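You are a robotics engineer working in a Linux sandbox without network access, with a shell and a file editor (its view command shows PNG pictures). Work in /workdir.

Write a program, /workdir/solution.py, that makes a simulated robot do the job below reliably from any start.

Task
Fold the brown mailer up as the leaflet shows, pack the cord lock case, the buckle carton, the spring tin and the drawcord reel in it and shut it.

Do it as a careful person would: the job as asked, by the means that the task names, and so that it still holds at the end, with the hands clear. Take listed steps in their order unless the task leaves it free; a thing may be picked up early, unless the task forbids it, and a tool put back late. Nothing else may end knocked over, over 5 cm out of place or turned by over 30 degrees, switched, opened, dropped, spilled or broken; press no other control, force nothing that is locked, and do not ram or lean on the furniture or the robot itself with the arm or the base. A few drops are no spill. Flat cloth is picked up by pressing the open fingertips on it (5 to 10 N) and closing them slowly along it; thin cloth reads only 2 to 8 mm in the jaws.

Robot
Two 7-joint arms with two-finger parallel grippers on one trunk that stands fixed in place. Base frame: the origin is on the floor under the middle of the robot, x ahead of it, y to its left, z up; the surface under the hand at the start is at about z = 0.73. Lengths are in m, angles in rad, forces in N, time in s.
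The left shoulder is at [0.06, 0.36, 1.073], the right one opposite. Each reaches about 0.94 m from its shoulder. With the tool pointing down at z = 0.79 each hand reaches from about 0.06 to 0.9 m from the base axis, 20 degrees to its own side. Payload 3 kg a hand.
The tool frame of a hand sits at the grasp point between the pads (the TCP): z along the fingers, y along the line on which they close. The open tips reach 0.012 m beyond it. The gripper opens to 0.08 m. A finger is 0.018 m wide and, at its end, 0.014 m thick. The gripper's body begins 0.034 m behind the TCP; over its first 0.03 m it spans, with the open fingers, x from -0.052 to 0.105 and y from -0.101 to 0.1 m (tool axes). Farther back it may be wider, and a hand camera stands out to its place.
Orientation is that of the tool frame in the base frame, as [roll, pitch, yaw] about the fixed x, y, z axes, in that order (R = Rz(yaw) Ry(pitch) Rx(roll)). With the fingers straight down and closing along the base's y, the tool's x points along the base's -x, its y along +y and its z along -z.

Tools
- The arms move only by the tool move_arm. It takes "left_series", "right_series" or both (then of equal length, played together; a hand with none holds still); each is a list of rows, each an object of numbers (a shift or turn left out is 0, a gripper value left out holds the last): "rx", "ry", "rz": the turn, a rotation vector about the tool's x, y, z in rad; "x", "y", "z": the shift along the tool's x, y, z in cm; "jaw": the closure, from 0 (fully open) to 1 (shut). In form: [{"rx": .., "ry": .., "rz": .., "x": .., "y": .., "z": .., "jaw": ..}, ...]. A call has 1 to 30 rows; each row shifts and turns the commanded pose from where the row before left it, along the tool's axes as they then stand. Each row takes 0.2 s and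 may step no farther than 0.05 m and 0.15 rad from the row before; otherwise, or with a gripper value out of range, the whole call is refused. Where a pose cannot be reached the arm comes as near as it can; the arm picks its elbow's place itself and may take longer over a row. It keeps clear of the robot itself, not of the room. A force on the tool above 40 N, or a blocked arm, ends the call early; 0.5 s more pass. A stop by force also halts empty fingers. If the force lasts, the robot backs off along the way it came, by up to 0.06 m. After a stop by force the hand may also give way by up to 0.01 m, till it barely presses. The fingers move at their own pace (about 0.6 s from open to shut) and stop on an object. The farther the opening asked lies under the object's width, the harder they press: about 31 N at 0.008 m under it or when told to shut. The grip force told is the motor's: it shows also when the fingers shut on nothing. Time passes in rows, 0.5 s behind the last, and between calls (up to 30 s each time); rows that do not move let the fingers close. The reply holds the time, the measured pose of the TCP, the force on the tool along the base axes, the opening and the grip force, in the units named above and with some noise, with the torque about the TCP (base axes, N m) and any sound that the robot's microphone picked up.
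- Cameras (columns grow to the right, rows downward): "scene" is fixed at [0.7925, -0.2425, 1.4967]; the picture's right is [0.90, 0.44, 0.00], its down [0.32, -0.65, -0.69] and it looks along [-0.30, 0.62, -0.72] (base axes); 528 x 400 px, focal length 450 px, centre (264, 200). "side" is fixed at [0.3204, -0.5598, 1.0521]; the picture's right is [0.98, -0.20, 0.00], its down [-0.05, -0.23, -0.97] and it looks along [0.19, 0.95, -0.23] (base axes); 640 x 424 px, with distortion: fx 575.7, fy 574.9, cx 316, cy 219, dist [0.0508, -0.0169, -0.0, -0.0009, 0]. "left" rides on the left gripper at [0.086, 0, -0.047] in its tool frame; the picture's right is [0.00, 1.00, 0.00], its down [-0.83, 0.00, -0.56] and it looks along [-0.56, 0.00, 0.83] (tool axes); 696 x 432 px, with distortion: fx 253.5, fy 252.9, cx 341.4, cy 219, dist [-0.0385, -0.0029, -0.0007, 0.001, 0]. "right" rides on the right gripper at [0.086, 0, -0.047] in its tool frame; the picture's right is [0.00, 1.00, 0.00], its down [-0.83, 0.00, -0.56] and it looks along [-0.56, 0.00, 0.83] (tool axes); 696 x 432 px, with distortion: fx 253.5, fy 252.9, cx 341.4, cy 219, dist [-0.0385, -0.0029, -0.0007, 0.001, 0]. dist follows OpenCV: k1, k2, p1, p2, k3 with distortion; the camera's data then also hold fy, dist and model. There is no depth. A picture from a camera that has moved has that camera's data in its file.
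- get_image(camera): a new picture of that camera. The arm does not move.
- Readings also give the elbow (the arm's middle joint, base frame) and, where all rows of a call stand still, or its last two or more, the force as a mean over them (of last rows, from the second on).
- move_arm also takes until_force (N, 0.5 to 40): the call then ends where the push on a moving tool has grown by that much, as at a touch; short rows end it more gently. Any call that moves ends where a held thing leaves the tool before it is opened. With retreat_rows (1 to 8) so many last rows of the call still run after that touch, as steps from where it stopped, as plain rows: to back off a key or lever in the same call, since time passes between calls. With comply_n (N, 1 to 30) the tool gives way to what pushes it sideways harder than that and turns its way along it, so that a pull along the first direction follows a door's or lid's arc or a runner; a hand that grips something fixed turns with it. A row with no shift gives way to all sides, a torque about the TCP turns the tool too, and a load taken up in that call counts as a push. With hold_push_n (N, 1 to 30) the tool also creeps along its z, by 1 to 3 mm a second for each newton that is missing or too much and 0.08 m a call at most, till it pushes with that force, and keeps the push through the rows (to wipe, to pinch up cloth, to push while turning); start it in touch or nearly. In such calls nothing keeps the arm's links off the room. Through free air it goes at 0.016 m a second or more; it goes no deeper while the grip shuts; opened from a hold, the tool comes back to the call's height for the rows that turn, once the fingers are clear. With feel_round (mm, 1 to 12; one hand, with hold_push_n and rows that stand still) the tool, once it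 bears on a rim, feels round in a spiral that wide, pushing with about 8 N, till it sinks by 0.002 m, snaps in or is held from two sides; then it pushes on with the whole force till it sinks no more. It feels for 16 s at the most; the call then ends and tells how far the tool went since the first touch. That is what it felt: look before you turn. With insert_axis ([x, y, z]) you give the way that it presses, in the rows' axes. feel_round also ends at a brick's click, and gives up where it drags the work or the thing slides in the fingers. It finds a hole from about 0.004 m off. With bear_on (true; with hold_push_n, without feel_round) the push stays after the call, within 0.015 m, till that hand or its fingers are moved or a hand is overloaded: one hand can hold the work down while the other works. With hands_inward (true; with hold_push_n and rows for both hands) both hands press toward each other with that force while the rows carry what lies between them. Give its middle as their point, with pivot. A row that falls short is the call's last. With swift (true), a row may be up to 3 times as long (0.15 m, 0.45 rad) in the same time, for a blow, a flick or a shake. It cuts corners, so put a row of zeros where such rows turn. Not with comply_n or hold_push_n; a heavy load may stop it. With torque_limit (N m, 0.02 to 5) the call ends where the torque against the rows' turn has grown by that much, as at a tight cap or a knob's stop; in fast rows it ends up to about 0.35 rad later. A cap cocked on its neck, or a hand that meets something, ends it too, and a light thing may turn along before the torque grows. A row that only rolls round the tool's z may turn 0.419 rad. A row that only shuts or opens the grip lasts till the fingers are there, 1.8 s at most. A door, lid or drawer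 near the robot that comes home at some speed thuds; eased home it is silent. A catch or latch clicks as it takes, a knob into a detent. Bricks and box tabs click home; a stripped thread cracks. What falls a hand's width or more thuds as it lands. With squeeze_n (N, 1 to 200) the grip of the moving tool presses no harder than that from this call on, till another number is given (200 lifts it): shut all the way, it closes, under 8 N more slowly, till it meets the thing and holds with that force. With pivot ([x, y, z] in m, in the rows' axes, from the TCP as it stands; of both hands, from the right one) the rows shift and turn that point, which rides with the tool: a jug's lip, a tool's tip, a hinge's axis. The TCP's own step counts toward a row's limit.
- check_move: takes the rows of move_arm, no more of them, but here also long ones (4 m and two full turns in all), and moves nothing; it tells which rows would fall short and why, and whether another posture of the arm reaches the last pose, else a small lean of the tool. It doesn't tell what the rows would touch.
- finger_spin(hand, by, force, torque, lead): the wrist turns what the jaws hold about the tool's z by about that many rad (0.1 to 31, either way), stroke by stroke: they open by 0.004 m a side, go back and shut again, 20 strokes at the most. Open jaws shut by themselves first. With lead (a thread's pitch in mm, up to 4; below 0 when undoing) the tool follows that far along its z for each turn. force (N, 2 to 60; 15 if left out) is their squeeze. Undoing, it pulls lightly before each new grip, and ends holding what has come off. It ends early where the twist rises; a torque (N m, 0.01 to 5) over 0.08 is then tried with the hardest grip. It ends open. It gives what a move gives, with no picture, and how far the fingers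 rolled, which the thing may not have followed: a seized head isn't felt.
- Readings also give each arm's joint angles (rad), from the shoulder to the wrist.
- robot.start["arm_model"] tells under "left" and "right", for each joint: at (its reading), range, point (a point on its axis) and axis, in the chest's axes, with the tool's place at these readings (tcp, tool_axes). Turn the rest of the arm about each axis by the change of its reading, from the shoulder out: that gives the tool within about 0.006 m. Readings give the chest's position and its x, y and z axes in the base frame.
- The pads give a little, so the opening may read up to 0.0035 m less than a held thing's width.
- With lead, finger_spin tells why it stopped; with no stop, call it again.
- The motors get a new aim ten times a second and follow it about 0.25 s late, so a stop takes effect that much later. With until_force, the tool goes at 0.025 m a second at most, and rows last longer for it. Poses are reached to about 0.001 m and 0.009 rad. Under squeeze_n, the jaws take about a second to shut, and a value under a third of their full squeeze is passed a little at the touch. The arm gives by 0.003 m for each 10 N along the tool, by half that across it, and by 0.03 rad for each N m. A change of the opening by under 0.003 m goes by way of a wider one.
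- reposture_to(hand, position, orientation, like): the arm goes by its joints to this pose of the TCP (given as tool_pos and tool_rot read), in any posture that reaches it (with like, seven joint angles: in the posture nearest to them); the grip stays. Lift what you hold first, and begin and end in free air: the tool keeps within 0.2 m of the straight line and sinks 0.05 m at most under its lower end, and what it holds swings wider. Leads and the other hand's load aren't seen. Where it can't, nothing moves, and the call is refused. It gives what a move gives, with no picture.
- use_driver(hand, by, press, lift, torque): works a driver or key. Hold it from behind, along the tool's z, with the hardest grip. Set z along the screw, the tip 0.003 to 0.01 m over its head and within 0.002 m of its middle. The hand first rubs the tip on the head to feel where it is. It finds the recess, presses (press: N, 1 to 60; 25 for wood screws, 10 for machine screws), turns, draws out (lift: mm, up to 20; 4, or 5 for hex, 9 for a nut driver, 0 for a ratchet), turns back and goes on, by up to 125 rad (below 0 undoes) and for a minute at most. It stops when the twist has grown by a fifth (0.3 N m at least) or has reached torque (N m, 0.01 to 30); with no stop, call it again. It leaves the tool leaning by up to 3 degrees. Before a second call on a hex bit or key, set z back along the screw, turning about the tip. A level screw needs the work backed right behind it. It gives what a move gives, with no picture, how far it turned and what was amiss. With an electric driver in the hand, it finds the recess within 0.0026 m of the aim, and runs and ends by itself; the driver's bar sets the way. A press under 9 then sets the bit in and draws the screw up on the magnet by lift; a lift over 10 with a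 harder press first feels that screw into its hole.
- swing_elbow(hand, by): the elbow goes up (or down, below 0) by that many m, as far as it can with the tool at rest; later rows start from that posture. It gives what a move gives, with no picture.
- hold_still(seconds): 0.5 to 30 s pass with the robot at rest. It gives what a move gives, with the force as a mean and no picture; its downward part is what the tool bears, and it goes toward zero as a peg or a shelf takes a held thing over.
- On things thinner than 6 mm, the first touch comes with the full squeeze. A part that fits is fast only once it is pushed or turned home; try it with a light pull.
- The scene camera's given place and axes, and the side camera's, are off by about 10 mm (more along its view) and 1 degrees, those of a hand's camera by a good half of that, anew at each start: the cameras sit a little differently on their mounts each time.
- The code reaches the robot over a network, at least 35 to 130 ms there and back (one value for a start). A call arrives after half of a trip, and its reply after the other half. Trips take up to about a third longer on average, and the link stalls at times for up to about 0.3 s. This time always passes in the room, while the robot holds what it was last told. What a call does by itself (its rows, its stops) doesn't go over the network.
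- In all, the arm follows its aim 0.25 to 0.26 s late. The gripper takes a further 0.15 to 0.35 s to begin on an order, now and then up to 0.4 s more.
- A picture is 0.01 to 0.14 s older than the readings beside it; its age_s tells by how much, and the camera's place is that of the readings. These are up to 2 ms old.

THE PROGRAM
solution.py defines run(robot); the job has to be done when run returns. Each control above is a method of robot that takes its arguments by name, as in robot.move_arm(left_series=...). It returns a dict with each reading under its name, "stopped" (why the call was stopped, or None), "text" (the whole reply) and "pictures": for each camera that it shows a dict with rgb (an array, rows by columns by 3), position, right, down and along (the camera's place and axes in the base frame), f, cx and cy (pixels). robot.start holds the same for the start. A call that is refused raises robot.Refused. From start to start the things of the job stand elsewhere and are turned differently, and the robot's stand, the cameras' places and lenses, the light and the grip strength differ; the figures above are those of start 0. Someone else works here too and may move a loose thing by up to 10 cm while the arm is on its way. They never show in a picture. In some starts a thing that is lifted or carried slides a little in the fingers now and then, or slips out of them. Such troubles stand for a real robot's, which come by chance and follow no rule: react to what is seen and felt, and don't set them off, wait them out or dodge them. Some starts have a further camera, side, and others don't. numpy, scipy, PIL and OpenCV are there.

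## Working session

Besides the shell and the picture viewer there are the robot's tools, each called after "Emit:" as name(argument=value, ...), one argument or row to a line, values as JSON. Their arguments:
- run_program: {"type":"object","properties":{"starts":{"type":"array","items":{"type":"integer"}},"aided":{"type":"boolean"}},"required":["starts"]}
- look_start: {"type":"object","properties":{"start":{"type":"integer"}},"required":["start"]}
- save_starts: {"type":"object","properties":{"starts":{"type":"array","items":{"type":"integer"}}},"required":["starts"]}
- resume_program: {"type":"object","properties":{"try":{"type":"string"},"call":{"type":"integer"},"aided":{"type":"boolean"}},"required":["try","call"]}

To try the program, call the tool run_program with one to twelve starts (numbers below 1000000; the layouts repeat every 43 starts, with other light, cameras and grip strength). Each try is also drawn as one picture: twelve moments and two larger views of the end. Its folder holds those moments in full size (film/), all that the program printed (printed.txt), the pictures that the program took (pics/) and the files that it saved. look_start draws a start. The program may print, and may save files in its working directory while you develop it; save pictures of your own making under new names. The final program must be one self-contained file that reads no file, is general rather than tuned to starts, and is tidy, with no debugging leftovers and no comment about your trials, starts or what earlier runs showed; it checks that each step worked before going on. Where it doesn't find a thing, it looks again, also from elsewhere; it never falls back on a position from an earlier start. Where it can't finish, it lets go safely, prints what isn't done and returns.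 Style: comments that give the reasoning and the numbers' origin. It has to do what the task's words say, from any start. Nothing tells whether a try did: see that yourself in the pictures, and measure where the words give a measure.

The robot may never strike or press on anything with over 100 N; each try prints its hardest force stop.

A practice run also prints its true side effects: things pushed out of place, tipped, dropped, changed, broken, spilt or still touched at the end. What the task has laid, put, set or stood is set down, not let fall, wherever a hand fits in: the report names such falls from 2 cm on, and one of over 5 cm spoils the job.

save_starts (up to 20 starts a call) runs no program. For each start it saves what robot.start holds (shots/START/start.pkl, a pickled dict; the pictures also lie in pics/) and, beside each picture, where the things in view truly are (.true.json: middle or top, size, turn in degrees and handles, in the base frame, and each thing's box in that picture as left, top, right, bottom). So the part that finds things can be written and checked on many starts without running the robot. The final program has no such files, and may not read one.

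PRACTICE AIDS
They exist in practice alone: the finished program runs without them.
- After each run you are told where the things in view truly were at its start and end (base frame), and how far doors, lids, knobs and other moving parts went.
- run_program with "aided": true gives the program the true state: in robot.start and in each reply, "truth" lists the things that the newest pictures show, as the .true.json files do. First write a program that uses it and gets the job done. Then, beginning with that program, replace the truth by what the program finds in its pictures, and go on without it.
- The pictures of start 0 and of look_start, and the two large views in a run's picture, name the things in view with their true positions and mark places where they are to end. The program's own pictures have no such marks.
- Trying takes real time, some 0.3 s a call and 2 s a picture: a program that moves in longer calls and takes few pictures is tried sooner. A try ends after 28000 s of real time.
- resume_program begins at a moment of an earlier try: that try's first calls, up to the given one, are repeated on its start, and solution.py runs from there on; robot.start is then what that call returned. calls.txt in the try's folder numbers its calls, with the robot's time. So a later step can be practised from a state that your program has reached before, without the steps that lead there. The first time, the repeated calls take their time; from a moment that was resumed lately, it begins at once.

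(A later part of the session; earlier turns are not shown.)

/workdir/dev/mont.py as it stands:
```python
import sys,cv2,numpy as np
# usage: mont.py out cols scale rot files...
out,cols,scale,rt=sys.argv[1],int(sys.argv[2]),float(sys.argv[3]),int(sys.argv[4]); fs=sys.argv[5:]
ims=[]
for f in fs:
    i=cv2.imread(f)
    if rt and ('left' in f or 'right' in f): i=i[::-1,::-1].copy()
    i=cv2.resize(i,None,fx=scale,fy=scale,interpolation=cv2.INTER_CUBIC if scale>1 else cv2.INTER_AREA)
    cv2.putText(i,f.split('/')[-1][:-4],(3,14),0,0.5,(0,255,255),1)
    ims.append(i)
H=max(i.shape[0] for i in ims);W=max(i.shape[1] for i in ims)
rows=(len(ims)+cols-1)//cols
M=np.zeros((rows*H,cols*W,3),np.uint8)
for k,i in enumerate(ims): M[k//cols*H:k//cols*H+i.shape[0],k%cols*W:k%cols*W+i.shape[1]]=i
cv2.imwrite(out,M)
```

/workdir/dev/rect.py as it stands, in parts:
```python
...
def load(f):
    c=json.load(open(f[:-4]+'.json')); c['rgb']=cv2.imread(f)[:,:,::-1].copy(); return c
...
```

```bash
cd /workdir; cat > dev/lib2.py <<'E'
import numpy as np, cv2, pickle, json, os
from scipy.spatial.transform import Rotation as Rot
np.set_printoptions(precision=1,suppress=True,linewidth=160)
RESUME=None
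def unit(v):
    v=np.asarray(v,float); return v/np.linalg.norm(v)
def frame(z,y):
    z=unit(z); y=np.asarray(y,float); y=unit(y-z*(y@z)); return np.column_stack([np.cross(y,z),y,z])
def rot(axis,deg):
    return Rot.from_rotvec(unit(axis)*np.radians(deg)).as_matrix()
def V(*a): return np.array(a,float)
sin=lambda d:np.sin(np.radians(d)); cos=lambda d:np.cos(np.radians(d))
X,Y,Z=np.eye(3)
SHORT={'front wall':'F','back wall':'B','lid':'L','tuck flap':'T'}
for s_,k_ in (('left','l'),('right','r')):
    for a_,b_ in (('outer wall','O'),('wall top','P'),('inner wall','I'),('front ear','fe'),('back ear','be'),('lid wing','W')): SHORT[s_+' '+a_]=k_+b_
class Tape:
    """records replies; on a resume plays back the first n of an earlier try"""
    def __init__(s,robot):
        s._r=robot; s.Refused=robot.Refused; s.log=[]; s.old=[]; s.start=robot.start
        if RESUME:
            L=[]; f=open(f'/workdir/runs/{RESUME[0]}/tape.pkl','rb')
            while len(L)<=RESUME[1]: L.append(pickle.load(f))
            s.start=L[0]; s.old=L[1:]
        s.f=open('tape.pkl','wb'); pickle.dump(s.start,s.f); s.n=0
    @property
    def live(s): return not s.old
    def __getattr__(s,name):
        def call(**kw):
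            if s.old: r=s.old.pop(0)
            else:
                try: r=getattr(s._r,name)(**kw)
                except s.Refused as e: r={'refused':str(e)}
            s.n+=1; pickle.dump(r,s.f); s.f.flush()
            if 'refused' in r: raise s.Refused(r['refused'])
            return r
        return call
class Bot:
    """poses in the mailer frame, mm"""
    def __init__(s,robot):
        s.r=Tape(robot); s.last=s.r.start; s.O=np.zeros(3); s.Q=np.eye(3)
        s.cmd={h:s.wpose(h) for h in ('left','right')}
    def say(s,*a):
        if s.r.live: print(f'[{s.r.n}]',*a)
    def wpose(s,h):
        return np.array(s.last[h+'_tool_pos']),Rot.from_euler('xyz',s.last[h+'_tool_rot']).as_matrix()
    def setframe(s,c,yaw):
        s.O=np.array([c[0],c[1],0.73]); s.Q=rot(Z,yaw)
    def truth(s):
        t=s.last.get('truth'); t=t['things'] if isinstance(t,dict) else t
        return {x['name']:x for x in t}
    def ang(s,k):
        return {SHORT[n[13:]]:t['now'] for n,t in s.truth().items() if 'now' in t and n[13:] in SHORT}.get(k)
    def trueframe(s):
        m=s.truth()['brown mailer']; s.setframe(m['centre'],m['yaw'])
    def angles(s):
        T=s.truth(); o=' '.join(f"{SHORT[n[13:]]}={t['now']:.0f}" for n,t in sorted(T.items()) if 'now' in t and n[13:] in SHORT and abs(t['now'])>0.5)
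        if 'brown mailer' in T:
            m=T['brown mailer']; d=s.Q.T@(np.array(m['centre'])-s.O)*1000
            o+=f" M({d[0]:.0f},{d[1]:.0f},{d[2]:.0f}) y{m['yaw']:.0f} t{m['tilt']}"
        return o
    def W(s,p,R): return s.O+s.Q@np.asarray(p,float)/1000, s.Q@R
    def pose(s,h):
        p,R=s.wpose(h); return s.Q.T@(p-s.O)*1000,s.Q.T@R
    def cpose(s,h):
        p,R=s.cmd[h]; return s.Q.T@(p-s.O)*1000,s.Q.T@R
    def force(s,h): return s.Q.T@np.array(s.last[h+'_ft_force'])
    def torque(s,h): return s.Q.T@np.array(s.last[h+'_ft_torque'])
    def rows(s,h,way,step,turn):
        out=[]; p,R=s.cmd[h]
        for (q,Q,*j) in way:
            q,Q=s.W(q,Q); rv=Rot.from_matrix(R.T@Q).as_rotvec()
            n=max(1,int(np.ceil(np.linalg.norm(q-p)*1000/step-1e-6)),int(np.ceil(np.linalg.norm(rv)/turn)))
            d=(q-p)/n
            for i in range(n):
                t=R.T@d*100
                row=dict(x=t[0],y=t[1],z=t[2],rx=rv[0]/n,ry=rv[1]/n,rz=rv[2]/n)
                if j and j[0] is not None: row['jaw']=min(1,max(0,1-j[0]/80))
                R=R@Rot.from_rotvec(rv/n).as_matrix(); p=p+d
                out.append(({k:float(v) for k,v in row.items()},(p,R)))
        return out
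    def go(s,h,way,step=40,turn=0.14,tag='',**kw):
        s.both({h:way},step,turn,tag,**kw); return s.last
    def both(s,ways,step=40,turn=0.14,tag='',**kw):
        rows={h:s.rows(h,w,step,turn) for h,w in ways.items()}; n=max(map(len,rows.values()))
        for h in rows: rows[h]+=[({'x':0.0},rows[h][-1][1])]*(n-len(rows[h]))
        for i in range(0,n,30):
            s.last=s.r.move_arm(**{h+'_series':[r for r,_ in rows[h][i:i+30]] for h in rows},**kw)
            for h in rows: s.cmd[h]=rows[h][i:i+30][-1][1]
            notes=[l for l in s.last['text'].split('\n') if not l.startswith(('clock','left_','right_','chest','left joints allow','right joints allow','stopped','stops so far'))]
            if notes: s.say('NOTE',notes)
            if s.last['stopped']:
                s.say('STOP',s.last['stopped'])
                for h in rows: s.cmd[h]=s.wpose(h)
                break
        if tag:
            for h in rows: s.show(h,tag)
    def show(s,h,tag=''):
        p,R=s.pose(h); c,C=s.cpose(h)
        s.say(tag,h[0],p,'e',p-c,'F',s.force(h),'T',np.round(s.torque(h)*100).astype(int),'w',round(s.last[h+'_width']*1000,1),'g',round(s.last[h+'_finger_force']),'|',s.angles())
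    def jaw(s,h,w,tag='',**kw):
        s.go(h,[(*s.cpose(h),w)],tag=tag,**kw)
    def wait(s,t): s.last=s.r.hold_still(seconds=t)
    def pic(s,c):
        r=s.r.get_image(camera=c)
        if 'truth' in r: s.last=dict(s.last,truth=r['truth'])
        return r['pictures'][c]
E
cat > dev/mk.sh <<'E'
#!/bin/bash
# mk.sh eN [try call]
cd /workdir/dev; cat lib2.py $1.py > ../solution.py
if [ -n "$2" ]; then sed -i "s/^RESUME=None/RESUME=('$2',$3)/" ../solution.py; fi
python3 -m py_compile ../solution.py
E
chmod +x dev/mk.sh
cat > dev/e6.py <<'E'
def run(robot):
    b=Bot(robot); b.trueframe()
    R0=frame(-Z,-Y)
    if b.cmd['left'][1][:,1]@(b.Q@R0)[:,1]<0: R0=frame(-Z,Y)
    b.go('right',[([300,-60,250],frame(-Z,-X),0)])
    x0=35; yp=-27
    def lever(phi,w,press):
        # pivot = back bottom edge of the inner finger
        R=rot(X,-phi)@R0; u=rot(X,-phi)@-Y; up=rot(X,-phi)@Z
        return V(x0,yp,3-press)+u*(w/2+13.5)+up*12.2,R
    b.go('left',[(V(x0,-80,200),R0,80),(lever(-1.5,80,-30)[0],R0)])
    b.go('left',[lever(-1.5,80,-6)],step=10)
    b.go('left',[lever(-1.5,80,0)]*2,step=2,tag='touch')
    b.go('left',[lever(-1.5,80,7)]*3,step=2,tag='press')
    b.jaw('left',0,squeeze_n=12,tag='squeeze'); b.wait(1); b.show('left','sq')
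    b.pic('side'); b.pic('left')
    w=b.last['left_width']*1000
    yp-= (80-w)/2
    for phi in (3,8,14,20,26,32,36):
        w=b.last['left_width']*1000
        b.go('left',[lever(phi,w,7)]*2,turn=0.02,tag=f'phi{phi}')
    b.pic('side')
    b.jaw('left',80,tag='open')
    p,R=b.cpose('left'); b.go('left',[(p+[0,0,40],R)],step=8,tag='up')
E
dev/mk.sh e6
```

```text
(no output)
```

Emit:
run_program(
  starts=[0],
  aided=true,
)

```text
start 0: the program ran to its end; ended at 35 s after 19 calls; force stops 1, the hardest at 40 N; side effects: none; picture: runs/020_start0/film.png
truly, at the start (base frame, m): brown mailer middle [0.448, 0.131, 0.731], turned -64.0 degrees; cord lock case middle [0.448, 0.426, 0.741], turned 75.0 degrees; brown mailer inside top [0.451, 0.133, 0.733], turned -64.0 degrees; buckle carton middle [0.6, 0.409, 0.74], turned -19.0 degrees; spring tin middle [0.742, 0.546, 0.74], turned 11.0 degrees; drawcord reel middle [0.36, 0.527, 0.74], turned 147.0 degrees; brown mailer right outer wall middle [0.501, 0.021, 0.731], turned to -0.0 degrees (shut 90.0, open 0.0); brown mailer right wall top middle [0.515, -0.008, 0.731], turned to 0.0 degrees (shut 90.0, open 0.0); brown mailer right front ear middle [0.422, -0.008, 0.731], turned to -0.0 degrees (shut 90.0, open 0.0); brown mailer right back ear middle [0.572, 0.065, 0.731], turned to 0.0 degrees (shut 90.0, open 0.0); brown mailer right inner wall middle [0.529, -0.037, 0.731], turned to 0.0 degrees (shut 90.0, open 0.0); brown mailer front wall middle [0.372, 0.095, 0.731], turned to 0.0 degrees (shut 90.0, open 0.0); brown mailer back wall middle [0.524, 0.168, 0.731], turned to -0.0 degrees (shut 90.0, open 0.0); brown mailer right lid wing middle [0.644, 0.112,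 0.731], turned to 0.0 degrees (shut 90.0, open 0.0); brown mailer lid middle [0.598, 0.204, 0.731], turned to -0.0 degrees (shut 90.0, open 0.0); liner ring middle [0.475, -0.165, 0.75], turned -90.0 degrees
truly, at the end (base frame, m): brown mailer middle [0.458, 0.136, 0.732], turned -63.0 degrees; cord lock case middle [0.448, 0.426, 0.741], turned 75.0 degrees; brown mailer inside top [0.462, 0.138, 0.733], turned -63.0 degrees; buckle carton middle [0.6, 0.409, 0.74], turned -19.0 degrees; spring tin middle [0.742, 0.546, 0.74], turned 11.0 degrees; drawcord reel middle [0.36, 0.527, 0.74], turned 147.0 degrees; brown mailer front wall middle [0.383, 0.098, 0.732], turned to 0.4 degrees (shut 90.0, open 0.0); brown mailer right front ear middle [0.435, -0.003, 0.732], turned to 0.0 degrees (shut 90.0, open 0.0); brown mailer right outer wall middle [0.513, 0.027, 0.732], turned to 0.4 degrees (shut 90.0, open 0.0); brown mailer right wall top middle [0.528, -0.002, 0.732], turned to -0.1 degrees (shut 90.0, open 0.0); brown mailer left front ear middle [0.332, 0.201, 0.732], turned to 0.2 degrees (shut 90.0, open 0.0); brown mailer back wall middle [0.534, 0.174, 0.732], turned to 0.0 degrees (shut 90.0, open 0.0); brown mailer right inner wall middle [0.542, -0.031, 0.732], turned to -0.1 degrees (shut 90.0, open 0.0); brown mailer left outer wall middle [0.403, 0.245, 0.732], turned to 0.2 degrees (shut 90.0, open 0.0); brown mailer right back ear middle [0.584, 0.071, 0.732], turned to 0.3 degrees (shut 90.0, open 0.0); brown mailer left wall top middle [0.388, 0.274, 0.732], turned to -0.0 degrees (shut 90.0, open 0.0)
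truly, parts that move: brown mailer right outer wall turns from 90 (shut) to 0 (open) degrees: -0 at the start, -0 to 0.6 on the way, 0.4 at the end; brown mailer right wall top turns from 90 (shut) to 0 (open) degrees: 0 at the start, -0.1 to 0 on the way, -0.1 at the end; brown mailer right front ear turns from 90 (shut) to 0 (open) degrees: -0 at the start, -0 to -0 on the way, 0 at the end; brown mailer right back ear turns from 90 (shut) to 0 (open) degrees: 0 at the start, 0 to 0.3 on the way, 0.3 at the end; brown mailer right inner wall turns from 90 (shut) to 0 (open) degrees: 0 at the start, -0.1 to 0 on the way, -0.1 at the end; brown mailer front wall turns from 90 (shut) to 0 (open) degrees: 0 at the start, 0 to 5 on the way, 0.4 at the end; brown mailer back wall turns from 90 (shut) to 0 (open) degrees: -0 at the start, -0 to -0 on the way, 0 at the end; brown mailer right lid wing turns from 90 (shut) to 0 (open) degrees: 0 at the start, 0 to 0 on the way, 0 at the end
[4] touch l [ 35.4 -81.   14.3] e [ 0.4 -0.2  0.5] F [ 0.7 -1.3  0. ] T [2 4 1] w 79.8 g 0 |  M(-0,-1,1) y-64 t0
[5] press l [ 35.4 -80.2  13.5] e [0.4 0.6 6.7] F [-2.2  1.3 15.7] T [ 1  9 -1] w 79.8 g 0 |  M(0,0,1) y-64 t0
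[6] squeeze l [ 35.7 -81.8  13.8] e [ 0.7 -1.   7. ] F [-3.1 -5.5 15.3] T [25  7  3] w 66.9 g 11 |  M(0,-2,1) y-64 t0
[7] sq l [ 35.7 -81.8  13.8] e [ 0.7 -1.   7. ] F [-1.9 -5.  15.7] T [25  6  5] w 66.9 g 11 |  M(0,-2,1) y-64 t0
[10] phi3 l [ 35.9 -80.7  16.4] e [ 0.9 -0.9  5.8] F [-3.  -2.8 12.6] T [54  9  3] w 65.8 g 11 | F=5 M(-0,-1,1) y-64 t0
[11] STOP stopped in row 5 (left hand): the force on the tool passed its limit at 40 N (the readings are from after the stop); the commanded pose is now the measured one
[11] phi8 l [ 36.5 -78.2  18.9] e [0. 0. 0.] F [-0.4 -1.1  2.2] T [7 3 1] w 61.3 g 0 | rO=1 M(-0,4,1) y-64 t0
[12] phi14 l [ 35.8 -74.6  23.4] e [ 0.8 -1.1  4.9] F [ 1.2 -5.4 15. ] T [55 -3 -2] w 60.8 g 0 |  M(0,5,1) y-64 t0
[13] phi20 l [ 35.9 -71.3  27.6] e [ 0.9 -0.7  5.1] F [-0.5 -3.4 15.1] T [50  1 -7] w 60.8 g 0 |  M(-1,6,1) y-64 t0
[14] phi26 l [ 36.3 -68.7  31.7] e [ 1.3 -1.   5.5] F [ 0.2 -2.9 14.8] T [46 -4 -6] w 61.0 g 0 |  M(-1,6,1) y-64 t0
[15] phi32 l [ 36.1 -65.2  35. ] e [ 1.1 -0.8  5.3] F [ 2.4 -1.7 16.7] T [39 -6 -2] w 60.3 g 0 |  M(-1,6,1) y-64 t0
[16] phi36 l [ 36.1 -62.2  36.6] e [ 1.1 -0.5  5.1] F [-0.4 -3.3 17.8] T [39  5  2] w 60.0 g 0 |  M(-1,6,1) y-64 t0
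[18] open l [ 37.1 -63.1  42.4] e [ 2.1 -1.4 10.9] F [-1.4 -3.8 10.8] T [30 -1  2] w 78.7 g 0 |  M(1,11,1) y-63 t0
[19] up l [ 34.  -62.6  71.5] e [-1.  -0.9 -0. ] F [-0.6 -0.1  0.6] T [ 0 -1 -2] w 80.3 g 0 |  M(-0,11,2) y-63 t0
```

```bash
cd /workdir; ls runs/020_start0/pics runs/020_start0; python3 dev/mont.py /tmp/a.png 2 1.0 1 runs/020_start0/pics/008_side.png runs/020_start0/pics/009_left.png runs/020_start0/pics/017_side.png runs/020_start0/pics/000_left.png
```

```text
runs/020_start0:
calls.txt
film
film.png
pics
printed.txt
solution.py
tape.pkl

runs/020_start0/pics:
000_left.json
000_left.png
000_right.json
000_right.png
000_scene.json
000_scene.png
000_side.json
000_side.png
010_side.json
010_side.png
011_left.json
011_left.png
021_side.json
021_side.png[ WARN:0@0.016] global loadsave.cpp:275 findDecoder imread_('runs/020_start0/pics/008_side.png'): can't open/read file: check file path/integrity
Traceback (most recent call last):
  File "/workdir/dev/mont.py", line 8, in <module>
    i=cv2.resize(i,None,fx=scale,fy=scale,interpolation=cv2.INTER_CUBIC if scale>1 else cv2.INTER_AREA)
cv2.error: OpenCV(4.12.0) /io/opencv/modules/imgproc/src/resize.cpp:4208: error: (-215:Assertion failed) !ssize.empty() in function 'resize'
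```

View /tmp/a.png

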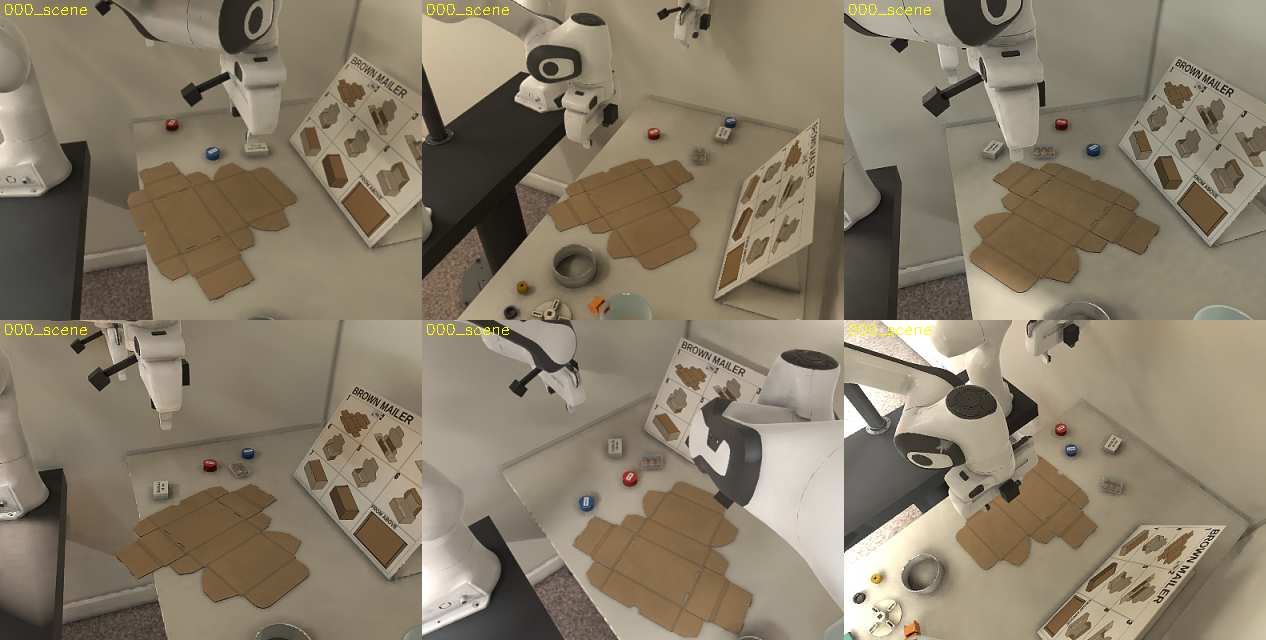

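```bash
cd /workdir; python3 - <<'E'
import cv2,numpy as np
a=cv2.imread('runs/020_start0/pics/011_left.png')[::-1,::-1]
b=cv2.imread('runs/020_start0/pics/010_side.png'); c=cv2.imread('runs/020_start0/pics/021_side.png')
A=cv2.resize(a[140:432,200:500],None,fx=2,fy=2,interpolation=cv2.INTER_CUBIC)
B=cv2.resize(b[180:326,200:400],None,fx=2,fy=2,interpolation=cv2.INTER_CUBIC)
C=cv2.resize(c[180:326,200:400],None,fx=2,fy=2,interpolation=cv2.INTER_CUBIC)
cv2.imwrite('/tmp/a.png',np.hstack([A,np.vstack([B,C])]))
E
cat runs/020_start0/calls.txt | tr '\n' ';'
```

```text
1 1.8 s move_arm;2 5.9 s move_arm;3 7.1 s move_arm;4 8.5 s move_arm;5 10.3 s move_arm;6 15.8 s move_arm;7 17.4 s hold_still;8 17.5 s get_image;9 17.5 s get_image;10 19.6 s move_arm;11 21.0 s move_arm;12 23.6 s move_arm;13 25.6 s move_arm;14 27.6 s move_arm;15 29.6 s move_arm;16 31.1 s move_arm;17 31.2 s get_image;18 33.5 s move_arm;19 35.1 s move_arm;
```

View /tmp/a.png

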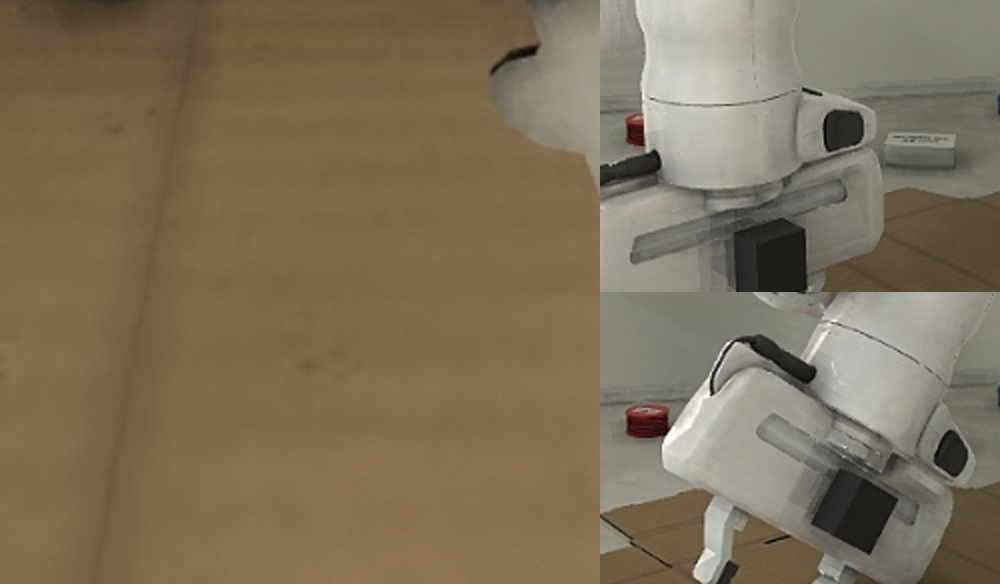

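```bash
cd /workdir; python3 - <<'E'
import cv2,numpy as np
a=cv2.imread('runs/020_start0/pics/011_left.png')
b=cv2.imread('runs/020_start0/pics/010_side.png'); c=cv2.imread('runs/020_start0/pics/021_side.png')
B=cv2.resize(b[316:424,200:380],None,fx=2,fy=2,interpolation=cv2.INTER_CUBIC)
C=cv2.resize(c[316:424,200:380],None,fx=2,fy=2,interpolation=cv2.INTER_CUBIC)
cv2.imwrite('/tmp/a.png',np.hstack([a,np.vstack([B,C])]))
E
```

```text
(no output)
```

View /tmp/a.png

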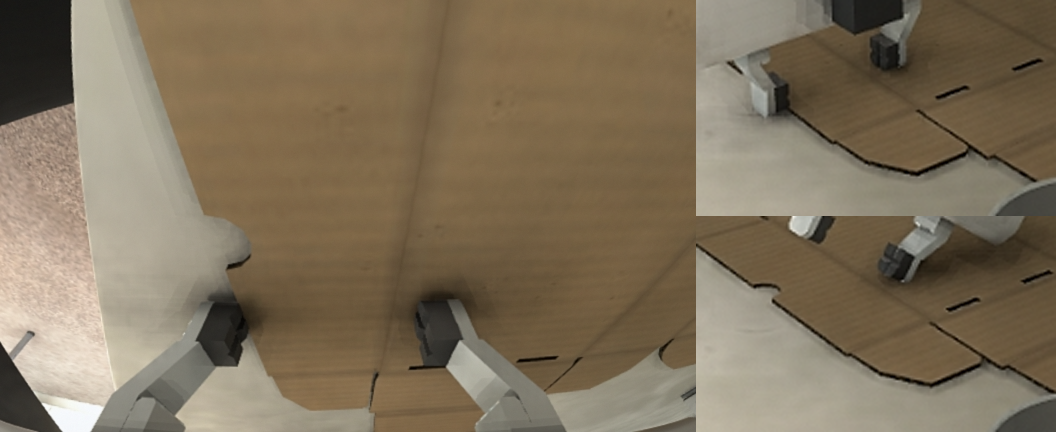

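```bash
cd /workdir; sed -i 's/for phi in (3,8,14,20,26,32,36):/for phi in (3,4,5,6,7,8,9,10,12,14):/' dev/e6.py; dev/mk.sh e6 020_start0 10
```

```text
(no output)
```

Emit:
resume_program(
  try="020_start0",
  call=10,
  aided=true,
)

```text
start 0: the program ran to its end; ended at 33 s after 12 calls; force stops 1, the hardest at 40 N; side effects: none; picture: runs/021_start0/film.png
truly, at the start (base frame, m): brown mailer middle [0.448, 0.131, 0.731], turned -64.0 degrees; cord lock case middle [0.448, 0.426, 0.741], turned 75.0 degrees; brown mailer inside top [0.451, 0.133, 0.733], turned -64.0 degrees; buckle carton middle [0.6, 0.409, 0.74], turned -19.0 degrees; spring tin middle [0.742, 0.546, 0.74], turned 11.0 degrees; drawcord reel middle [0.36, 0.527, 0.74], turned 147.0 degrees; brown mailer right outer wall middle [0.501, 0.021, 0.731], turned to -0.0 degrees (shut 90.0, open 0.0); brown mailer right wall top middle [0.515, -0.008, 0.731], turned to 0.0 degrees (shut 90.0, open 0.0); brown mailer right front ear middle [0.422, -0.008, 0.731], turned to -0.0 degrees (shut 90.0, open 0.0); brown mailer right back ear middle [0.572, 0.065, 0.731], turned to 0.0 degrees (shut 90.0, open 0.0); brown mailer right inner wall middle [0.529, -0.037, 0.731], turned to 0.0 degrees (shut 90.0, open 0.0); brown mailer front wall middle [0.372, 0.095, 0.731], turned to 0.0 degrees (shut 90.0, open 0.0); brown mailer back wall middle [0.524, 0.168, 0.731], turned to -0.0 degrees (shut 90.0, open 0.0); brown mailer right lid wing middle [0.644, 0.112, 0.731], turned to 0.0 degrees (shut 90.0, open 0.0); brown mailer lid middle [0.598, 0.204, 0.731], turned to -0.0 degrees (shut 90.0, open 0.0); liner ring middle [0.475, -0.165, 0.75], turned -90.0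 degrees
truly, at the end (base frame, m): brown mailer middle [0.461, 0.137, 0.732], turned -63.0 degrees; cord lock case middle [0.448, 0.426, 0.741], turned 75.0 degrees; brown mailer inside top [0.464, 0.139, 0.733], turned -63.0 degrees; buckle carton middle [0.6, 0.409, 0.74], turned -19.0 degrees; spring tin middle [0.742, 0.546, 0.74], turned 11.0 degrees; drawcord reel middle [0.36, 0.527, 0.74], turned 147.0 degrees; brown mailer front wall middle [0.386, 0.099, 0.732], turned to 0.4 degrees (shut 90.0, open 0.0); brown mailer right front ear middle [0.439, -0.002, 0.732], turned to 0.0 degrees (shut 90.0, open 0.0); brown mailer right outer wall middle [0.516, 0.028, 0.732], turned to 0.3 degrees (shut 90.0, open 0.0); brown mailer left front ear middle [0.335, 0.201, 0.732], turned to 0.0 degrees (shut 90.0, open 0.0); brown mailer right wall top middle [0.531, -0.001, 0.732], turned to -0.1 degrees (shut 90.0, open 0.0); brown mailer back wall middle [0.536, 0.176, 0.732], turned to 0.0 degrees (shut 90.0, open 0.0); brown mailer right inner wall middle [0.545, -0.029, 0.732], turned to -0.0 degrees (shut 90.0, open 0.0); brown mailer left outer wall middle [0.405, 0.246, 0.732], turned to 0.2 degrees (shut 90.0, open 0.0); brown mailer right back ear middle [0.587, 0.073, 0.732], turned to 0.3 degrees (shut 90.0, open 0.0); brown mailer left wall top middle [0.391, 0.275, 0.732], turned to -0.0 degrees (shut 90.0, open 0.0)
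truly, parts that move: brown mailer right outer wall turns from 90 (shut) to 0 (open) degrees: -0 at the start, -0 to 0.6 on the way, 0.3 at the end; brown mailer right wall top turns from 90 (shut) to 0 (open) degrees: 0 at the start, -0.1 to 0 on the way, -0.1 at the end; brown mailer right front ear turns from 90 (shut) to 0 (open) degrees: -0 at the start, -0 to -0 on the way, 0 at the end; brown mailer right back ear turns from 90 (shut) to 0 (open) degrees: 0 at the start, 0 to 0.3 on the way, 0.3 at the end; brown mailer right inner wall turns from 90 (shut) to 0 (open) degrees: 0 at the start, 0 to 0 on the way, -0 at the end; brown mailer front wall turns from 90 (shut) to 0 (open) degrees: 0 at the start, 0 to 6 on the way, 0.4 at the end; brown mailer back wall turns from 90 (shut) to 0 (open) degrees: -0 at the start, -0 to -0 on the way, 0 at the end; brown mailer right lid wing turns from 90 (shut) to 0 (open) degrees: 0 at the start, 0 to 0 on the way, 0 at the end
[10] phi3 l [ 35.9 -80.7  16.4] e [ 0.9 -0.9  5.8] F [-3.  -2.8 12.6] T [54  9  3] w 65.8 g 11 | F=5 M(-0,-1,1) y-64 t0
[11] phi4 l [ 36.3 -79.7  17.1] e [ 1.3 -0.7  5.7] F [-0.7 -3.9 11.1] T [49  5  3] w 61.4 g 12 | F=6 rO=1 M(-0,1,1) y-64 t0
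[12] STOP stopped in row 2 (left hand): the force on the tool passed its limit at 40 N (the readings are from after the stop); the commanded pose is now the measured one
[12] phi5 l [ 36.4 -78.   18. ] e [0. 0. 0.] F [-0.9 -0.1  1.1] T [-1  0  2] w 57.9 g 0 |  M(-1,6,1) y-64 t0
[13] phi6 l [ 36.7 -75.5  17.8] e [ 1.7 -1.   5.2] F [-2.2 -5.7 16.2] T [50  6  7] w 58.8 g 0 |  M(-0,9,1) y-63 t0
[14] phi7 l [ 36.8 -75.3  18.5] e [ 1.8 -0.6  5.2] F [-1.3 -3.9 15.2] T [56 -1  6] w 59.2 g 0 |  M(-0,9,1) y-63 t0
[15] phi8 l [ 36.6 -74.9  19.5] e [ 1.6 -0.4  5.4] F [ 1.2 -3.6 12.7] T [47 -2  0] w 59.3 g 0 |  M(0,10,1) y-63 t0
[16] phi9 l [ 36.6 -74.5  19.9] e [ 1.6 -0.2  5.1] F [-1.6 -4.1 15. ] T [58  7  3] w 59.1 g 0 |  M(0,10,1) y-63 t0
[17] phi10 l [ 36.6 -74.1  20.5] e [ 1.6 -0.3  5. ] F [-2.2 -3.4 14.7] T [52  5  5] w 59.1 g 0 |  M(0,10,1) y-63 t0
[18] phi12 l [ 36.5 -73.3  21.9] e [ 1.5 -0.2  5. ] F [-1.8 -4.2 13.5] T [51  1  5] w 58.8 g 0 |  M(0,10,1) y-63 t0
[19] phi14 l [ 36.4 -72.4  23.4] e [ 1.4 -0.2  5.2] F [-1.3 -4.4 14.6] T [47  4  1] w 58.9 g 0 |  M(0,10,1) y-63 t0
[21] open l [ 36.5 -71.8  26.3] e [1.5 0.4 8.1] F [0.  0.5 3.9] T [23  2  3] w 80.0 g 0 |  M(0,14,1) y-63 t0
[22] up l [ 35.9 -72.1  57.9] e [ 0.9  0.1 -0.3] F [ 0.2 -0.8 -0.9] T [-4  2 -2] w 79.7 g 0 |  M(0,14,2) y-63 t0
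```

```bash
cd /workdir; cat > dev/e6.py <<'E'
def run(robot):
    b=Bot(robot); b.trueframe()
    R0=frame(-Z,-Y)
    if b.cmd['left'][1][:,1]@(b.Q@R0)[:,1]<0: R0=frame(-Z,Y)
    b.go('right',[([300,-60,250],frame(-Z,-X),0)])
    x0=35; yp=-21.5
    def lever(phi,w,press):
        # pivot = back bottom edge of the inner finger
        R=rot(X,-phi)@R0; u=rot(X,-phi)@-Y; up=rot(X,-phi)@Z
        return V(x0,yp,3-press)+u*(w/2+13.5)+up*12.2,R
    b.go('left',[(V(x0,-80,200),R0,80),(lever(-1.5,80,-30)[0],R0)])
    b.go('left',[lever(-1.5,80,-6)],step=10)
    b.go('left',[lever(-1.5,80,0)]*2,step=2,tag='touch')
    b.go('left',[lever(-1.5,80,11)]*3,step=2,tag='press')
    b.jaw('left',0,squeeze_n=9,tag='squeeze')
    w=b.last['left_width']*1000
    yp-= (80-w)/2
    for phi in (1,3,5,8,11,14,20,26,32,36):
        w=b.last['left_width']*1000
        b.go('left',[lever(phi,w,12)],turn=0.02,tag=f'phi{phi}')
        if b.last['stopped']: break
    b.pic('side')
    b.jaw('left',80,tag='open')
    p,R=b.cpose('left'); b.go('left',[(p+[0,0,40],R)],step=8,tag='up')
E
dev/mk.sh e6
```

```text
(no output)
```

Emit:
run_program(
  starts=[0],
  aided=true,
)

```text
start 0: the program ran to its end; ended at 17 s after 11 calls; force stops 2, the hardest at 40 N; side effects: none; picture: runs/022_start0/film.png
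truly, at the start (base frame, m): brown mailer middle [0.448, 0.131, 0.731], turned -64.0 degrees; cord lock case middle [0.448, 0.426, 0.741], turned 75.0 degrees; brown mailer inside top [0.451, 0.133, 0.733], turned -64.0 degrees; buckle carton middle [0.6, 0.409, 0.74], turned -19.0 degrees; spring tin middle [0.742, 0.546, 0.74], turned 11.0 degrees; drawcord reel middle [0.36, 0.527, 0.74], turned 147.0 degrees; brown mailer right outer wall middle [0.501, 0.021, 0.731], turned to -0.0 degrees (shut 90.0, open 0.0); brown mailer right wall top middle [0.515, -0.008, 0.731], turned to 0.0 degrees (shut 90.0, open 0.0); brown mailer right front ear middle [0.422, -0.008, 0.731], turned to -0.0 degrees (shut 90.0, open 0.0); brown mailer right back ear middle [0.572, 0.065, 0.731], turned to 0.0 degrees (shut 90.0, open 0.0); brown mailer right inner wall middle [0.529, -0.037, 0.731], turned to 0.0 degrees (shut 90.0, open 0.0); brown mailer front wall middle [0.372, 0.095, 0.731], turned to 0.0 degrees (shut 90.0, open 0.0); brown mailer back wall middle [0.524, 0.168, 0.731], turned to -0.0 degrees (shut 90.0, open 0.0); brown mailer right lid wing middle [0.644, 0.112, 0.731], turned to 0.0 degrees (shut 90.0, open 0.0); brown mailer lid middle [0.598, 0.204, 0.731], turned to -0.0 degrees (shut 90.0, open 0.0); liner ring middle [0.475, -0.165, 0.75], turned -90.0 degrees
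truly, at the end (base frame, m): brown mailer middle [0.45, 0.131, 0.731], turned -64.0 degrees; cord lock case middle [0.448, 0.426, 0.741], turned 75.0 degrees; brown mailer inside top [0.453, 0.133, 0.733], turned -64.0 degrees; buckle carton middle [0.6, 0.409, 0.74], turned -19.0 degrees; spring tin middle [0.742, 0.546, 0.74], turned 11.0 degrees; drawcord reel middle [0.36, 0.527, 0.74], turned 147.0 degrees; brown mailer front wall middle [0.374, 0.094, 0.732], turned to 0.4 degrees (shut 90.0, open 0.0); brown mailer right front ear middle [0.425, -0.008, 0.732], turned to 0.0 degrees (shut 90.0, open 0.0); brown mailer right outer wall middle [0.503, 0.021, 0.732], turned to 0.1 degrees (shut 90.0, open 0.0); brown mailer right wall top middle [0.517, -0.008, 0.732], turned to -0.0 degrees (shut 90.0, open 0.0); brown mailer left front ear middle [0.325, 0.198, 0.732], turned to 0.0 degrees (shut 90.0, open 0.0); brown mailer back wall middle [0.526, 0.168, 0.732], turned to 0.0 degrees (shut 90.0, open 0.0); brown mailer right inner wall middle [0.531, -0.037, 0.732], turned to -0.0 degrees (shut 90.0, open 0.0); brown mailer left outer wall middle [0.396, 0.241, 0.732], turned to 0.0 degrees (shut 90.0, open 0.0); brown mailer right back ear middle [0.574, 0.065, 0.732], turned to 0.0 degrees (shut 90.0, open 0.0); brown mailer left wall top middle [0.382, 0.271, 0.732], turned to -0.0 degrees (shut 90.0, open 0.0)
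truly, parts that move: brown mailer right outer wall turns from 90 (shut) to 0 (open) degrees: -0 at the start, -0 to 0.1 on the way, 0.1 at the end; brown mailer right wall top turns from 90 (shut) to 0 (open) degrees: 0 at the start, 0 to 0 on the way, -0 at the end; brown mailer right front ear turns from 90 (shut) to 0 (open) degrees: -0 at the start, -0 to -0 on the way, 0 at the end; brown mailer right back ear turns from 90 (shut) to 0 (open) degrees: 0 at the start, 0 to 0 on the way, 0 at the end; brown mailer right inner wall turns from 90 (shut) to 0 (open) degrees: 0 at the start, 0 to 0 on the way, -0 at the end; brown mailer front wall turns from 90 (shut) to 0 (open) degrees: 0 at the start, 0 to 0.5 on the way, 0.4 at the end; brown mailer back wall turns from 90 (shut) to 0 (open) degrees: -0 at the start, -0 to -0 on the way, 0 at the end; brown mailer right lid wing turns from 90 (shut) to 0 (open) degrees: 0 at the start, 0 to 0 on the way, 0 at the end
[4] touch l [ 34.6 -74.5  14.3] e [-0.4  0.8  0.5] F [-0.1  1.1  1.3] T [5 0 1] w 79.8 g 0 |  M(0,0,1) y-64 t0
[5] press l [ 34.7 -74.4  13.8] e [-0.3  0.9 11. ] F [-9.3  0.3 30.9] T [ 0 12 -2] w 79.7 g 0 |  M(0,0,1) y-64 t0
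[6] STOP stopped in row 1 (left hand): the force on the tool passed its limit at 40 N (the readings are from after the stop); the commanded pose is now the measured one
[6] squeeze l [ 34.9 -74.9  14.3] e [0. 0. 0.] F [-0.4 -0.7  1.9] T [5 4 3] w 76.8 g 0 |  M(0,0,1) y-64 t0
[7] phi1 l [ 35.2 -74.5  14.4] e [ 0.2  0.3 10.3] F [-8.6 -5.7 26.2] T [104  14  27] w 76.5 g 0 |  M(0,0,1) y-64 t0
[8] STOP stopped in row 2 (left hand): the force on the tool passed its limit at 40 N (the readings are from after the stop); the commanded pose is now the measured one
[8] phi3 l [ 35.6 -72.3  16.3] e [0. 0. 0.] F [-0.1  1.3  1.5] T [-13   2  -2] w 76.4 g 0 |  M(-0,1,1) y-64 t0
[10] open l [ 35.7 -74.2  15.8] e [ 0.1 -1.8 -0.5] F [-0.7 -0.2  3. ] T [17  2  5] w 79.5 g 0 |  M(1,2,1) y-64 t0
[11] up l [ 34.8 -74.3  55.2] e [-0.8 -1.9 -1.1] F [ 1.2 -0.5  0.4] T [-1 -2  0] w 79.5 g 0 |  M(1,2,1) y-64 t0
```

```bash
cd /workdir; cat > dev/e7.py <<'E'
def run(robot):
    b=Bot(robot); b.trueframe()
    RL=rot(Y,-25)@frame(-Z,Y)
    if b.cmd['left'][1][:,1]@(b.Q@RL)[:,1]<0: RL=rot(Y,-25)@frame(-Z,-Y)
    print('cam left',RL[:,0])
    b.go('right',[([250,-60,250],frame(-Z,-X),80)])
    b.go('left',[([-60,0,200],RL,60),([-55,0,50],RL)])
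    b.go('left',[([-55,0,22],RL)],step=8)
    b.go('left',[([-55,0,10],RL)]*3,step=3,tag='hold')
    R0=frame(-Z,-Y); print('cam right',R0[:,0])
    R=rot(X,2.5)@R0; u=rot(X,2.5)@Y; up=rot(X,2.5)@Z
    def pad(y,z): return V(55,y,z)+u*40+up*11.6,R
    b.go('right',[(pad(-120,100)[0]+[60,0,0],R),pad(-120,25)])
    b.go('right',[pad(-120,5)],step=6)
    b.go('right',[pad(-120,0)]*3,step=2,tag='down')
    for y in (-114,-112,-110,-109): b.go('right',[pad(y,0.3)]*2,step=2,tag=f'in{y}')
    for th in (2,4,6,8,10,13,16,20,25,30,40,50):
        L=57.5-4
        b.go('right',[pad(-55.5-L*cos(th),0.3+57.5*sin(th))],step=1.5,tag=f'th{th}')
        if b.last['stopped']: break
    b.pic('side')
E
dev/mk.sh e7
```

```text
(no output)
```

Emit:
run_program(
  starts=[0],
  aided=true,
)

```text
start 0: the program ran to its end; ended at 34 s after 24 calls; force stops 0; side effects: sample box is still touched; picture: runs/023_start0/film.png
truly, at the start (base frame, m): brown mailer middle [0.448, 0.131, 0.731], turned -64.0 degrees; cord lock case middle [0.448, 0.426, 0.741], turned 75.0 degrees; brown mailer inside top [0.451, 0.133, 0.733], turned -64.0 degrees; buckle carton middle [0.6, 0.409, 0.74], turned -19.0 degrees; spring tin middle [0.742, 0.546, 0.74], turned 11.0 degrees; drawcord reel middle [0.36, 0.527, 0.74], turned 147.0 degrees; brown mailer right outer wall middle [0.501, 0.021, 0.731], turned to -0.0 degrees (shut 90.0, open 0.0); brown mailer right wall top middle [0.515, -0.008, 0.731], turned to 0.0 degrees (shut 90.0, open 0.0); brown mailer right front ear middle [0.422, -0.008, 0.731], turned to -0.0 degrees (shut 90.0, open 0.0); brown mailer right back ear middle [0.572, 0.065, 0.731], turned to 0.0 degrees (shut 90.0, open 0.0); brown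 mailer right inner wall middle [0.529, -0.037, 0.731], turned to 0.0 degrees (shut 90.0, open 0.0); brown mailer front wall middle [0.372, 0.095, 0.731], turned to 0.0 degrees (shut 90.0, open 0.0); brown mailer back wall middle [0.524, 0.168, 0.731], turned to -0.0 degrees (shut 90.0, open 0.0); brown mailer right lid wing middle [0.644, 0.112, 0.731], turned to 0.0 degrees (shut 90.0, open 0.0); brown mailer lid middle [0.598, 0.204, 0.731], turned to -0.0 degrees (shut 90.0, open 0.0); liner ring middle [0.475, -0.165, 0.75], turned -90.0 degrees
truly, at the end (base frame, m): brown mailer middle [0.449, 0.133, 0.731], turned -63.0 degrees; cord lock case middle [0.448, 0.426, 0.741], turned 75.0 degrees; brown mailer inside top [0.453, 0.134, 0.733], turned -63.0 degrees; buckle carton middle [0.6, 0.409, 0.74], turned -19.0 degrees; spring tin middle [0.742, 0.546, 0.74], turned 11.0 degrees; drawcord reel middle [0.36, 0.527, 0.74], turned 147.0 degrees; brown mailer left outer wall middle [0.394, 0.242, 0.732], turned to 0.0 degrees (shut 90.0, open 0.0); brown mailer front wall middle [0.374, 0.095, 0.732], turned to 0.5 degrees (shut 90.0, open 0.0); brown mailer right front ear middle [0.426, -0.007, 0.732], turned to 0.0 degrees (shut 90.0, open 0.0); brown mailer left wall top middle [0.38, 0.271, 0.732], turned to -0.0 degrees (shut 90.0, open 0.0); brown mailer back wall middle [0.525, 0.171, 0.731], turned to 0.0 degrees (shut 90.0, open 0.0); brown mailer right outer wall middle [0.504, 0.023, 0.732], turned to 0.0 degrees (shut 90.0, open 0.0); brown mailer left front ear middle [0.324, 0.198, 0.732], turned to 0.0 degrees (shut 90.0, open 0.0); brown mailer left back ear middle [0.472, 0.272, 0.732], turned to 0.0 degrees (shut 90.0, open 0.0); brown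 mailer right wall top middle [0.518, -0.006, 0.732], turned to 0.0 degrees (shut 90.0, open 0.0); brown mailer left inner wall middle [0.366, 0.3, 0.732], turned to -0.0 degrees (shut 90.0, open 0.0)
truly, parts that move: brown mailer right outer wall turns from 90 (shut) to 0 (open) degrees: -0 at the start, -0 to -0 on the way, 0 at the end; brown mailer right wall top turns from 90 (shut) to 0 (open) degrees: 0 at the start, 0 to 0 on the way, 0 at the end; brown mailer right front ear turns from 90 (shut) to 0 (open) degrees: -0 at the start, -0 to -0 on the way, 0 at the end; brown mailer right back ear turns from 90 (shut) to 0 (open) degrees: 0 at the start, 0 to 0 on the way, 0 at the end; brown mailer right inner wall turns from 90 (shut) to 0 (open) degrees: 0 at the start, 0 to 0 on the way, 0 at the end; brown mailer front wall turns from 90 (shut) to 0 (open) degrees: 0 at the start, 0 to 6 on the way, 0.5 at the end; brown mailer back wall turns from 90 (shut) to 0 (open) degrees: -0 at the start, -0 to -0 on the way, 0 at the end; brown mailer right lid wing turns from 90 (shut) to 0 (open) degrees: 0 at the start, 0 to 0 on the way, 0 at the end
cam left [-0.9  0.  -0.4]
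[4] hold l [-54.8  -0.4  17.4] e [ 0.2 -0.4  7.4] F [ 0.1 -0.9 20.7] T [-4  8  1] w 60.0 g 0 |  M(-0,-1,1) y-64 t0
cam right [ 1.  0. -0.]
[7] down r [ 55.  -81.2  14.5] e [-0.  -0.7  1.2] F [-1.5 -2.2  2.8] T [-14   0   0] w 80.0 g 0 |  M(0,0,1) y-64 t0
[8] in-114 r [ 54.9 -75.3  14.4] e [-0.1 -0.8  0.8] F [-0.5 -2.3  3.2] T [-19  -1  -6] w 80.0 g 0 |  M(0,0,1) y-64 t0
[9] in-112 r [ 54.7 -74.   14.2] e [-0.3 -1.4  0.6] F [ 0.9 -5.1  3.8] T [-27  -3  -4] w 80.0 g 0 |  M(-1,0,1) y-64 t0
[10] in-110 r [ 54.7 -73.2  14. ] e [-0.3 -2.7  0.4] F [ 0.9 -7.3  4.8] T [-32  -1   3] w 80.0 g 0 |  M(-1,0,1) y-64 t0
[11] in-109 r [ 54.8 -72.9  14. ] e [-0.2 -3.4  0.4] F [  1.3 -10.1   5.8] T [-35  -2   6] w 80.0 g 0 |  M(-1,0,1) y-64 t0
[12] th2 r [ 55.4 -71.9  14.3] e [ 0.4 -2.3 -1.3] F [ 0.5 -5.5  0. ] T [-9 -5  3] w 80.0 g 1 |  M(-0,1,1) y-64 t0
[13] th4 r [ 55.7 -71.8  15.5] e [ 0.7 -2.4 -2.1] F [ 0.4 -4.  -1.6] T [-1 -2  2] w 80.0 g 0 | F=1 M(-1,2,1) y-63 t0
[14] th6 r [ 55.6 -71.5  17.7] e [ 0.6 -2.3 -1.9] F [-0.2 -4.1 -1.2] T [-1 -2  0] w 80.0 g 0 | F=3 M(-1,2,1) y-63 t0
[15] th8 r [ 55.7 -71.3  20.5] e [ 0.7 -2.3 -1.1] F [-0.9 -4.1 -1.6] T [3 0 1] w 80.0 g 0 | F=6 M(-1,2,1) y-63 t0
[16] th10 r [ 54.7 -68.1  23.7] e [-0.3  0.7  0.1] F [ 0.4  0.2 -0.2] T [ 3 -1  1] w 80.0 g 0 |  M(-1,2,1) y-63 t0
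[17] th13 r [ 54.8 -69.   26.4] e [-0.2 -0.8 -0.2] F [ 0.  -0.4  0.6] T [-2 -2 -2] w 80.0 g 0 |  M(-1,2,1) y-63 t0
[18] th16 r [ 54.8 -68.3  29.5] e [-0.2 -0.9  0. ] F [-0.1  0.8 -0.6] T [1 2 4] w 80.0 g 0 |  M(-1,2,1) y-63 t0
[19] th20 r [ 54.8 -66.2  33.6] e [-0.2  0.1  0.3] F [-0.3 -0.4 -0.7] T [ 4 -1  0] w 80.0 g 0 |  M(-1,2,1) y-63 t0
[20] th25 r [ 54.7 -65.4  38. ] e [-0.3 -0.9  0.1] F [-0.3  1.2  0.3] T [-1 -4 -1] w 80.0 g 0 |  M(-1,2,1) y-63 t0
[21] th30 r [ 54.8 -62.8  42.5] e [-0.2 -0.4  0.1] F [ 0.7  0.8 -0.5] T [-3 -3 -6] w 80.0 g 0 |  M(-1,2,1) y-63 t0
[22] th40 r [ 55.9 -57.9  49.9] e [ 0.9 -0.8 -0.7] F [ 0.1 -0.6 -0.3] T [ 1 -2  0] w 80.0 g 0 |  M(-1,2,1) y-63 t0
[23] th50 r [ 55.1 -50.7  58.1] e [ 0.1 -0.2  0.4] F [ 0.3 -0.4  0.1] T [1 0 0] w 80.0 g 0 |  M(-1,2,1) y-63 t0
```

```bash
cd /workdir; cat > dev/e8.py <<'E'
def run(robot):
    b=Bot(robot); b.trueframe()
    RL=rot(Y,-35)@frame(-Z,Y)
    b.go('right',[([150,-130,250],frame(-Z,-X),0)])
    b.go('left',[([-80,45,200],RL,80),([-40,45,50],RL)])
    b.go('left',[([-25,45,23],RL)],step=8)
    b.go('left',[([-25,45,9],RL)]*3,step=3,tag='hold')
    R0=frame(-Z,-X); print('cam right',R0[:,0])
    x0=35
    corners=np.array([[sx*13.5,sy*9,0] for sx in(-1,1) for sy in(-1,1)])
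    def wr(psi,rho,lam,e,z0):
        # fingertip block; lowest corner at z0; its near face meets the line y=e at the card's height
        Q=rot(X,lam)@rot(Y,rho)@rot(Z,psi)
        c=corners@Q.T; lift=z0-c[:,2].min()
        return V(x0,e-c[:,1].max(),lift)+Q@Z*12.2,Q@R0
    ps=-8  # corner A (at -x) leads
    b.go('right',[(wr(ps,0,2,-120,100)[0],R0),wr(ps,0,2,-120,20)])
    b.go('right',[wr(ps,0,2,-120,4)],step=6)
    b.go('right',[wr(ps,0,2,-120,-0.5)]*3,step=2,tag='down')
    b.go('right',[wr(ps,0,2,-108.5,0)]*2,step=2,tag='in')
    for a in ((ps,5,3,-108.5,0),(ps,11,5,-108,0),(0,11,6,-108,0),(8,11,7,-107.5,0),(8,8,15,-106.5,0),(8,4,24,-104,0),(4,0,25,-100,3)):
        b.go('right',[wr(*a)],step=1.5,turn=0.035,tag=f'{a}')
        if b.last['stopped']: return
    b.pic('side')
    for th in (30,45,60,70):
        b.go('right',[wr(0,0,25,-55.5-48*cos(t),48*sin(t)-7.6) for t in range(th-10,th+1,5)],step=3,tag=f'th{th}')
        if b.last['stopped']: return
    b.pic('side')
    p,R=b.cpose('right'); b.go('right',[(p+[0,-50,0],R)],step=8,tag='free')
E
dev/mk.sh e8
```

```text
(no output)
```

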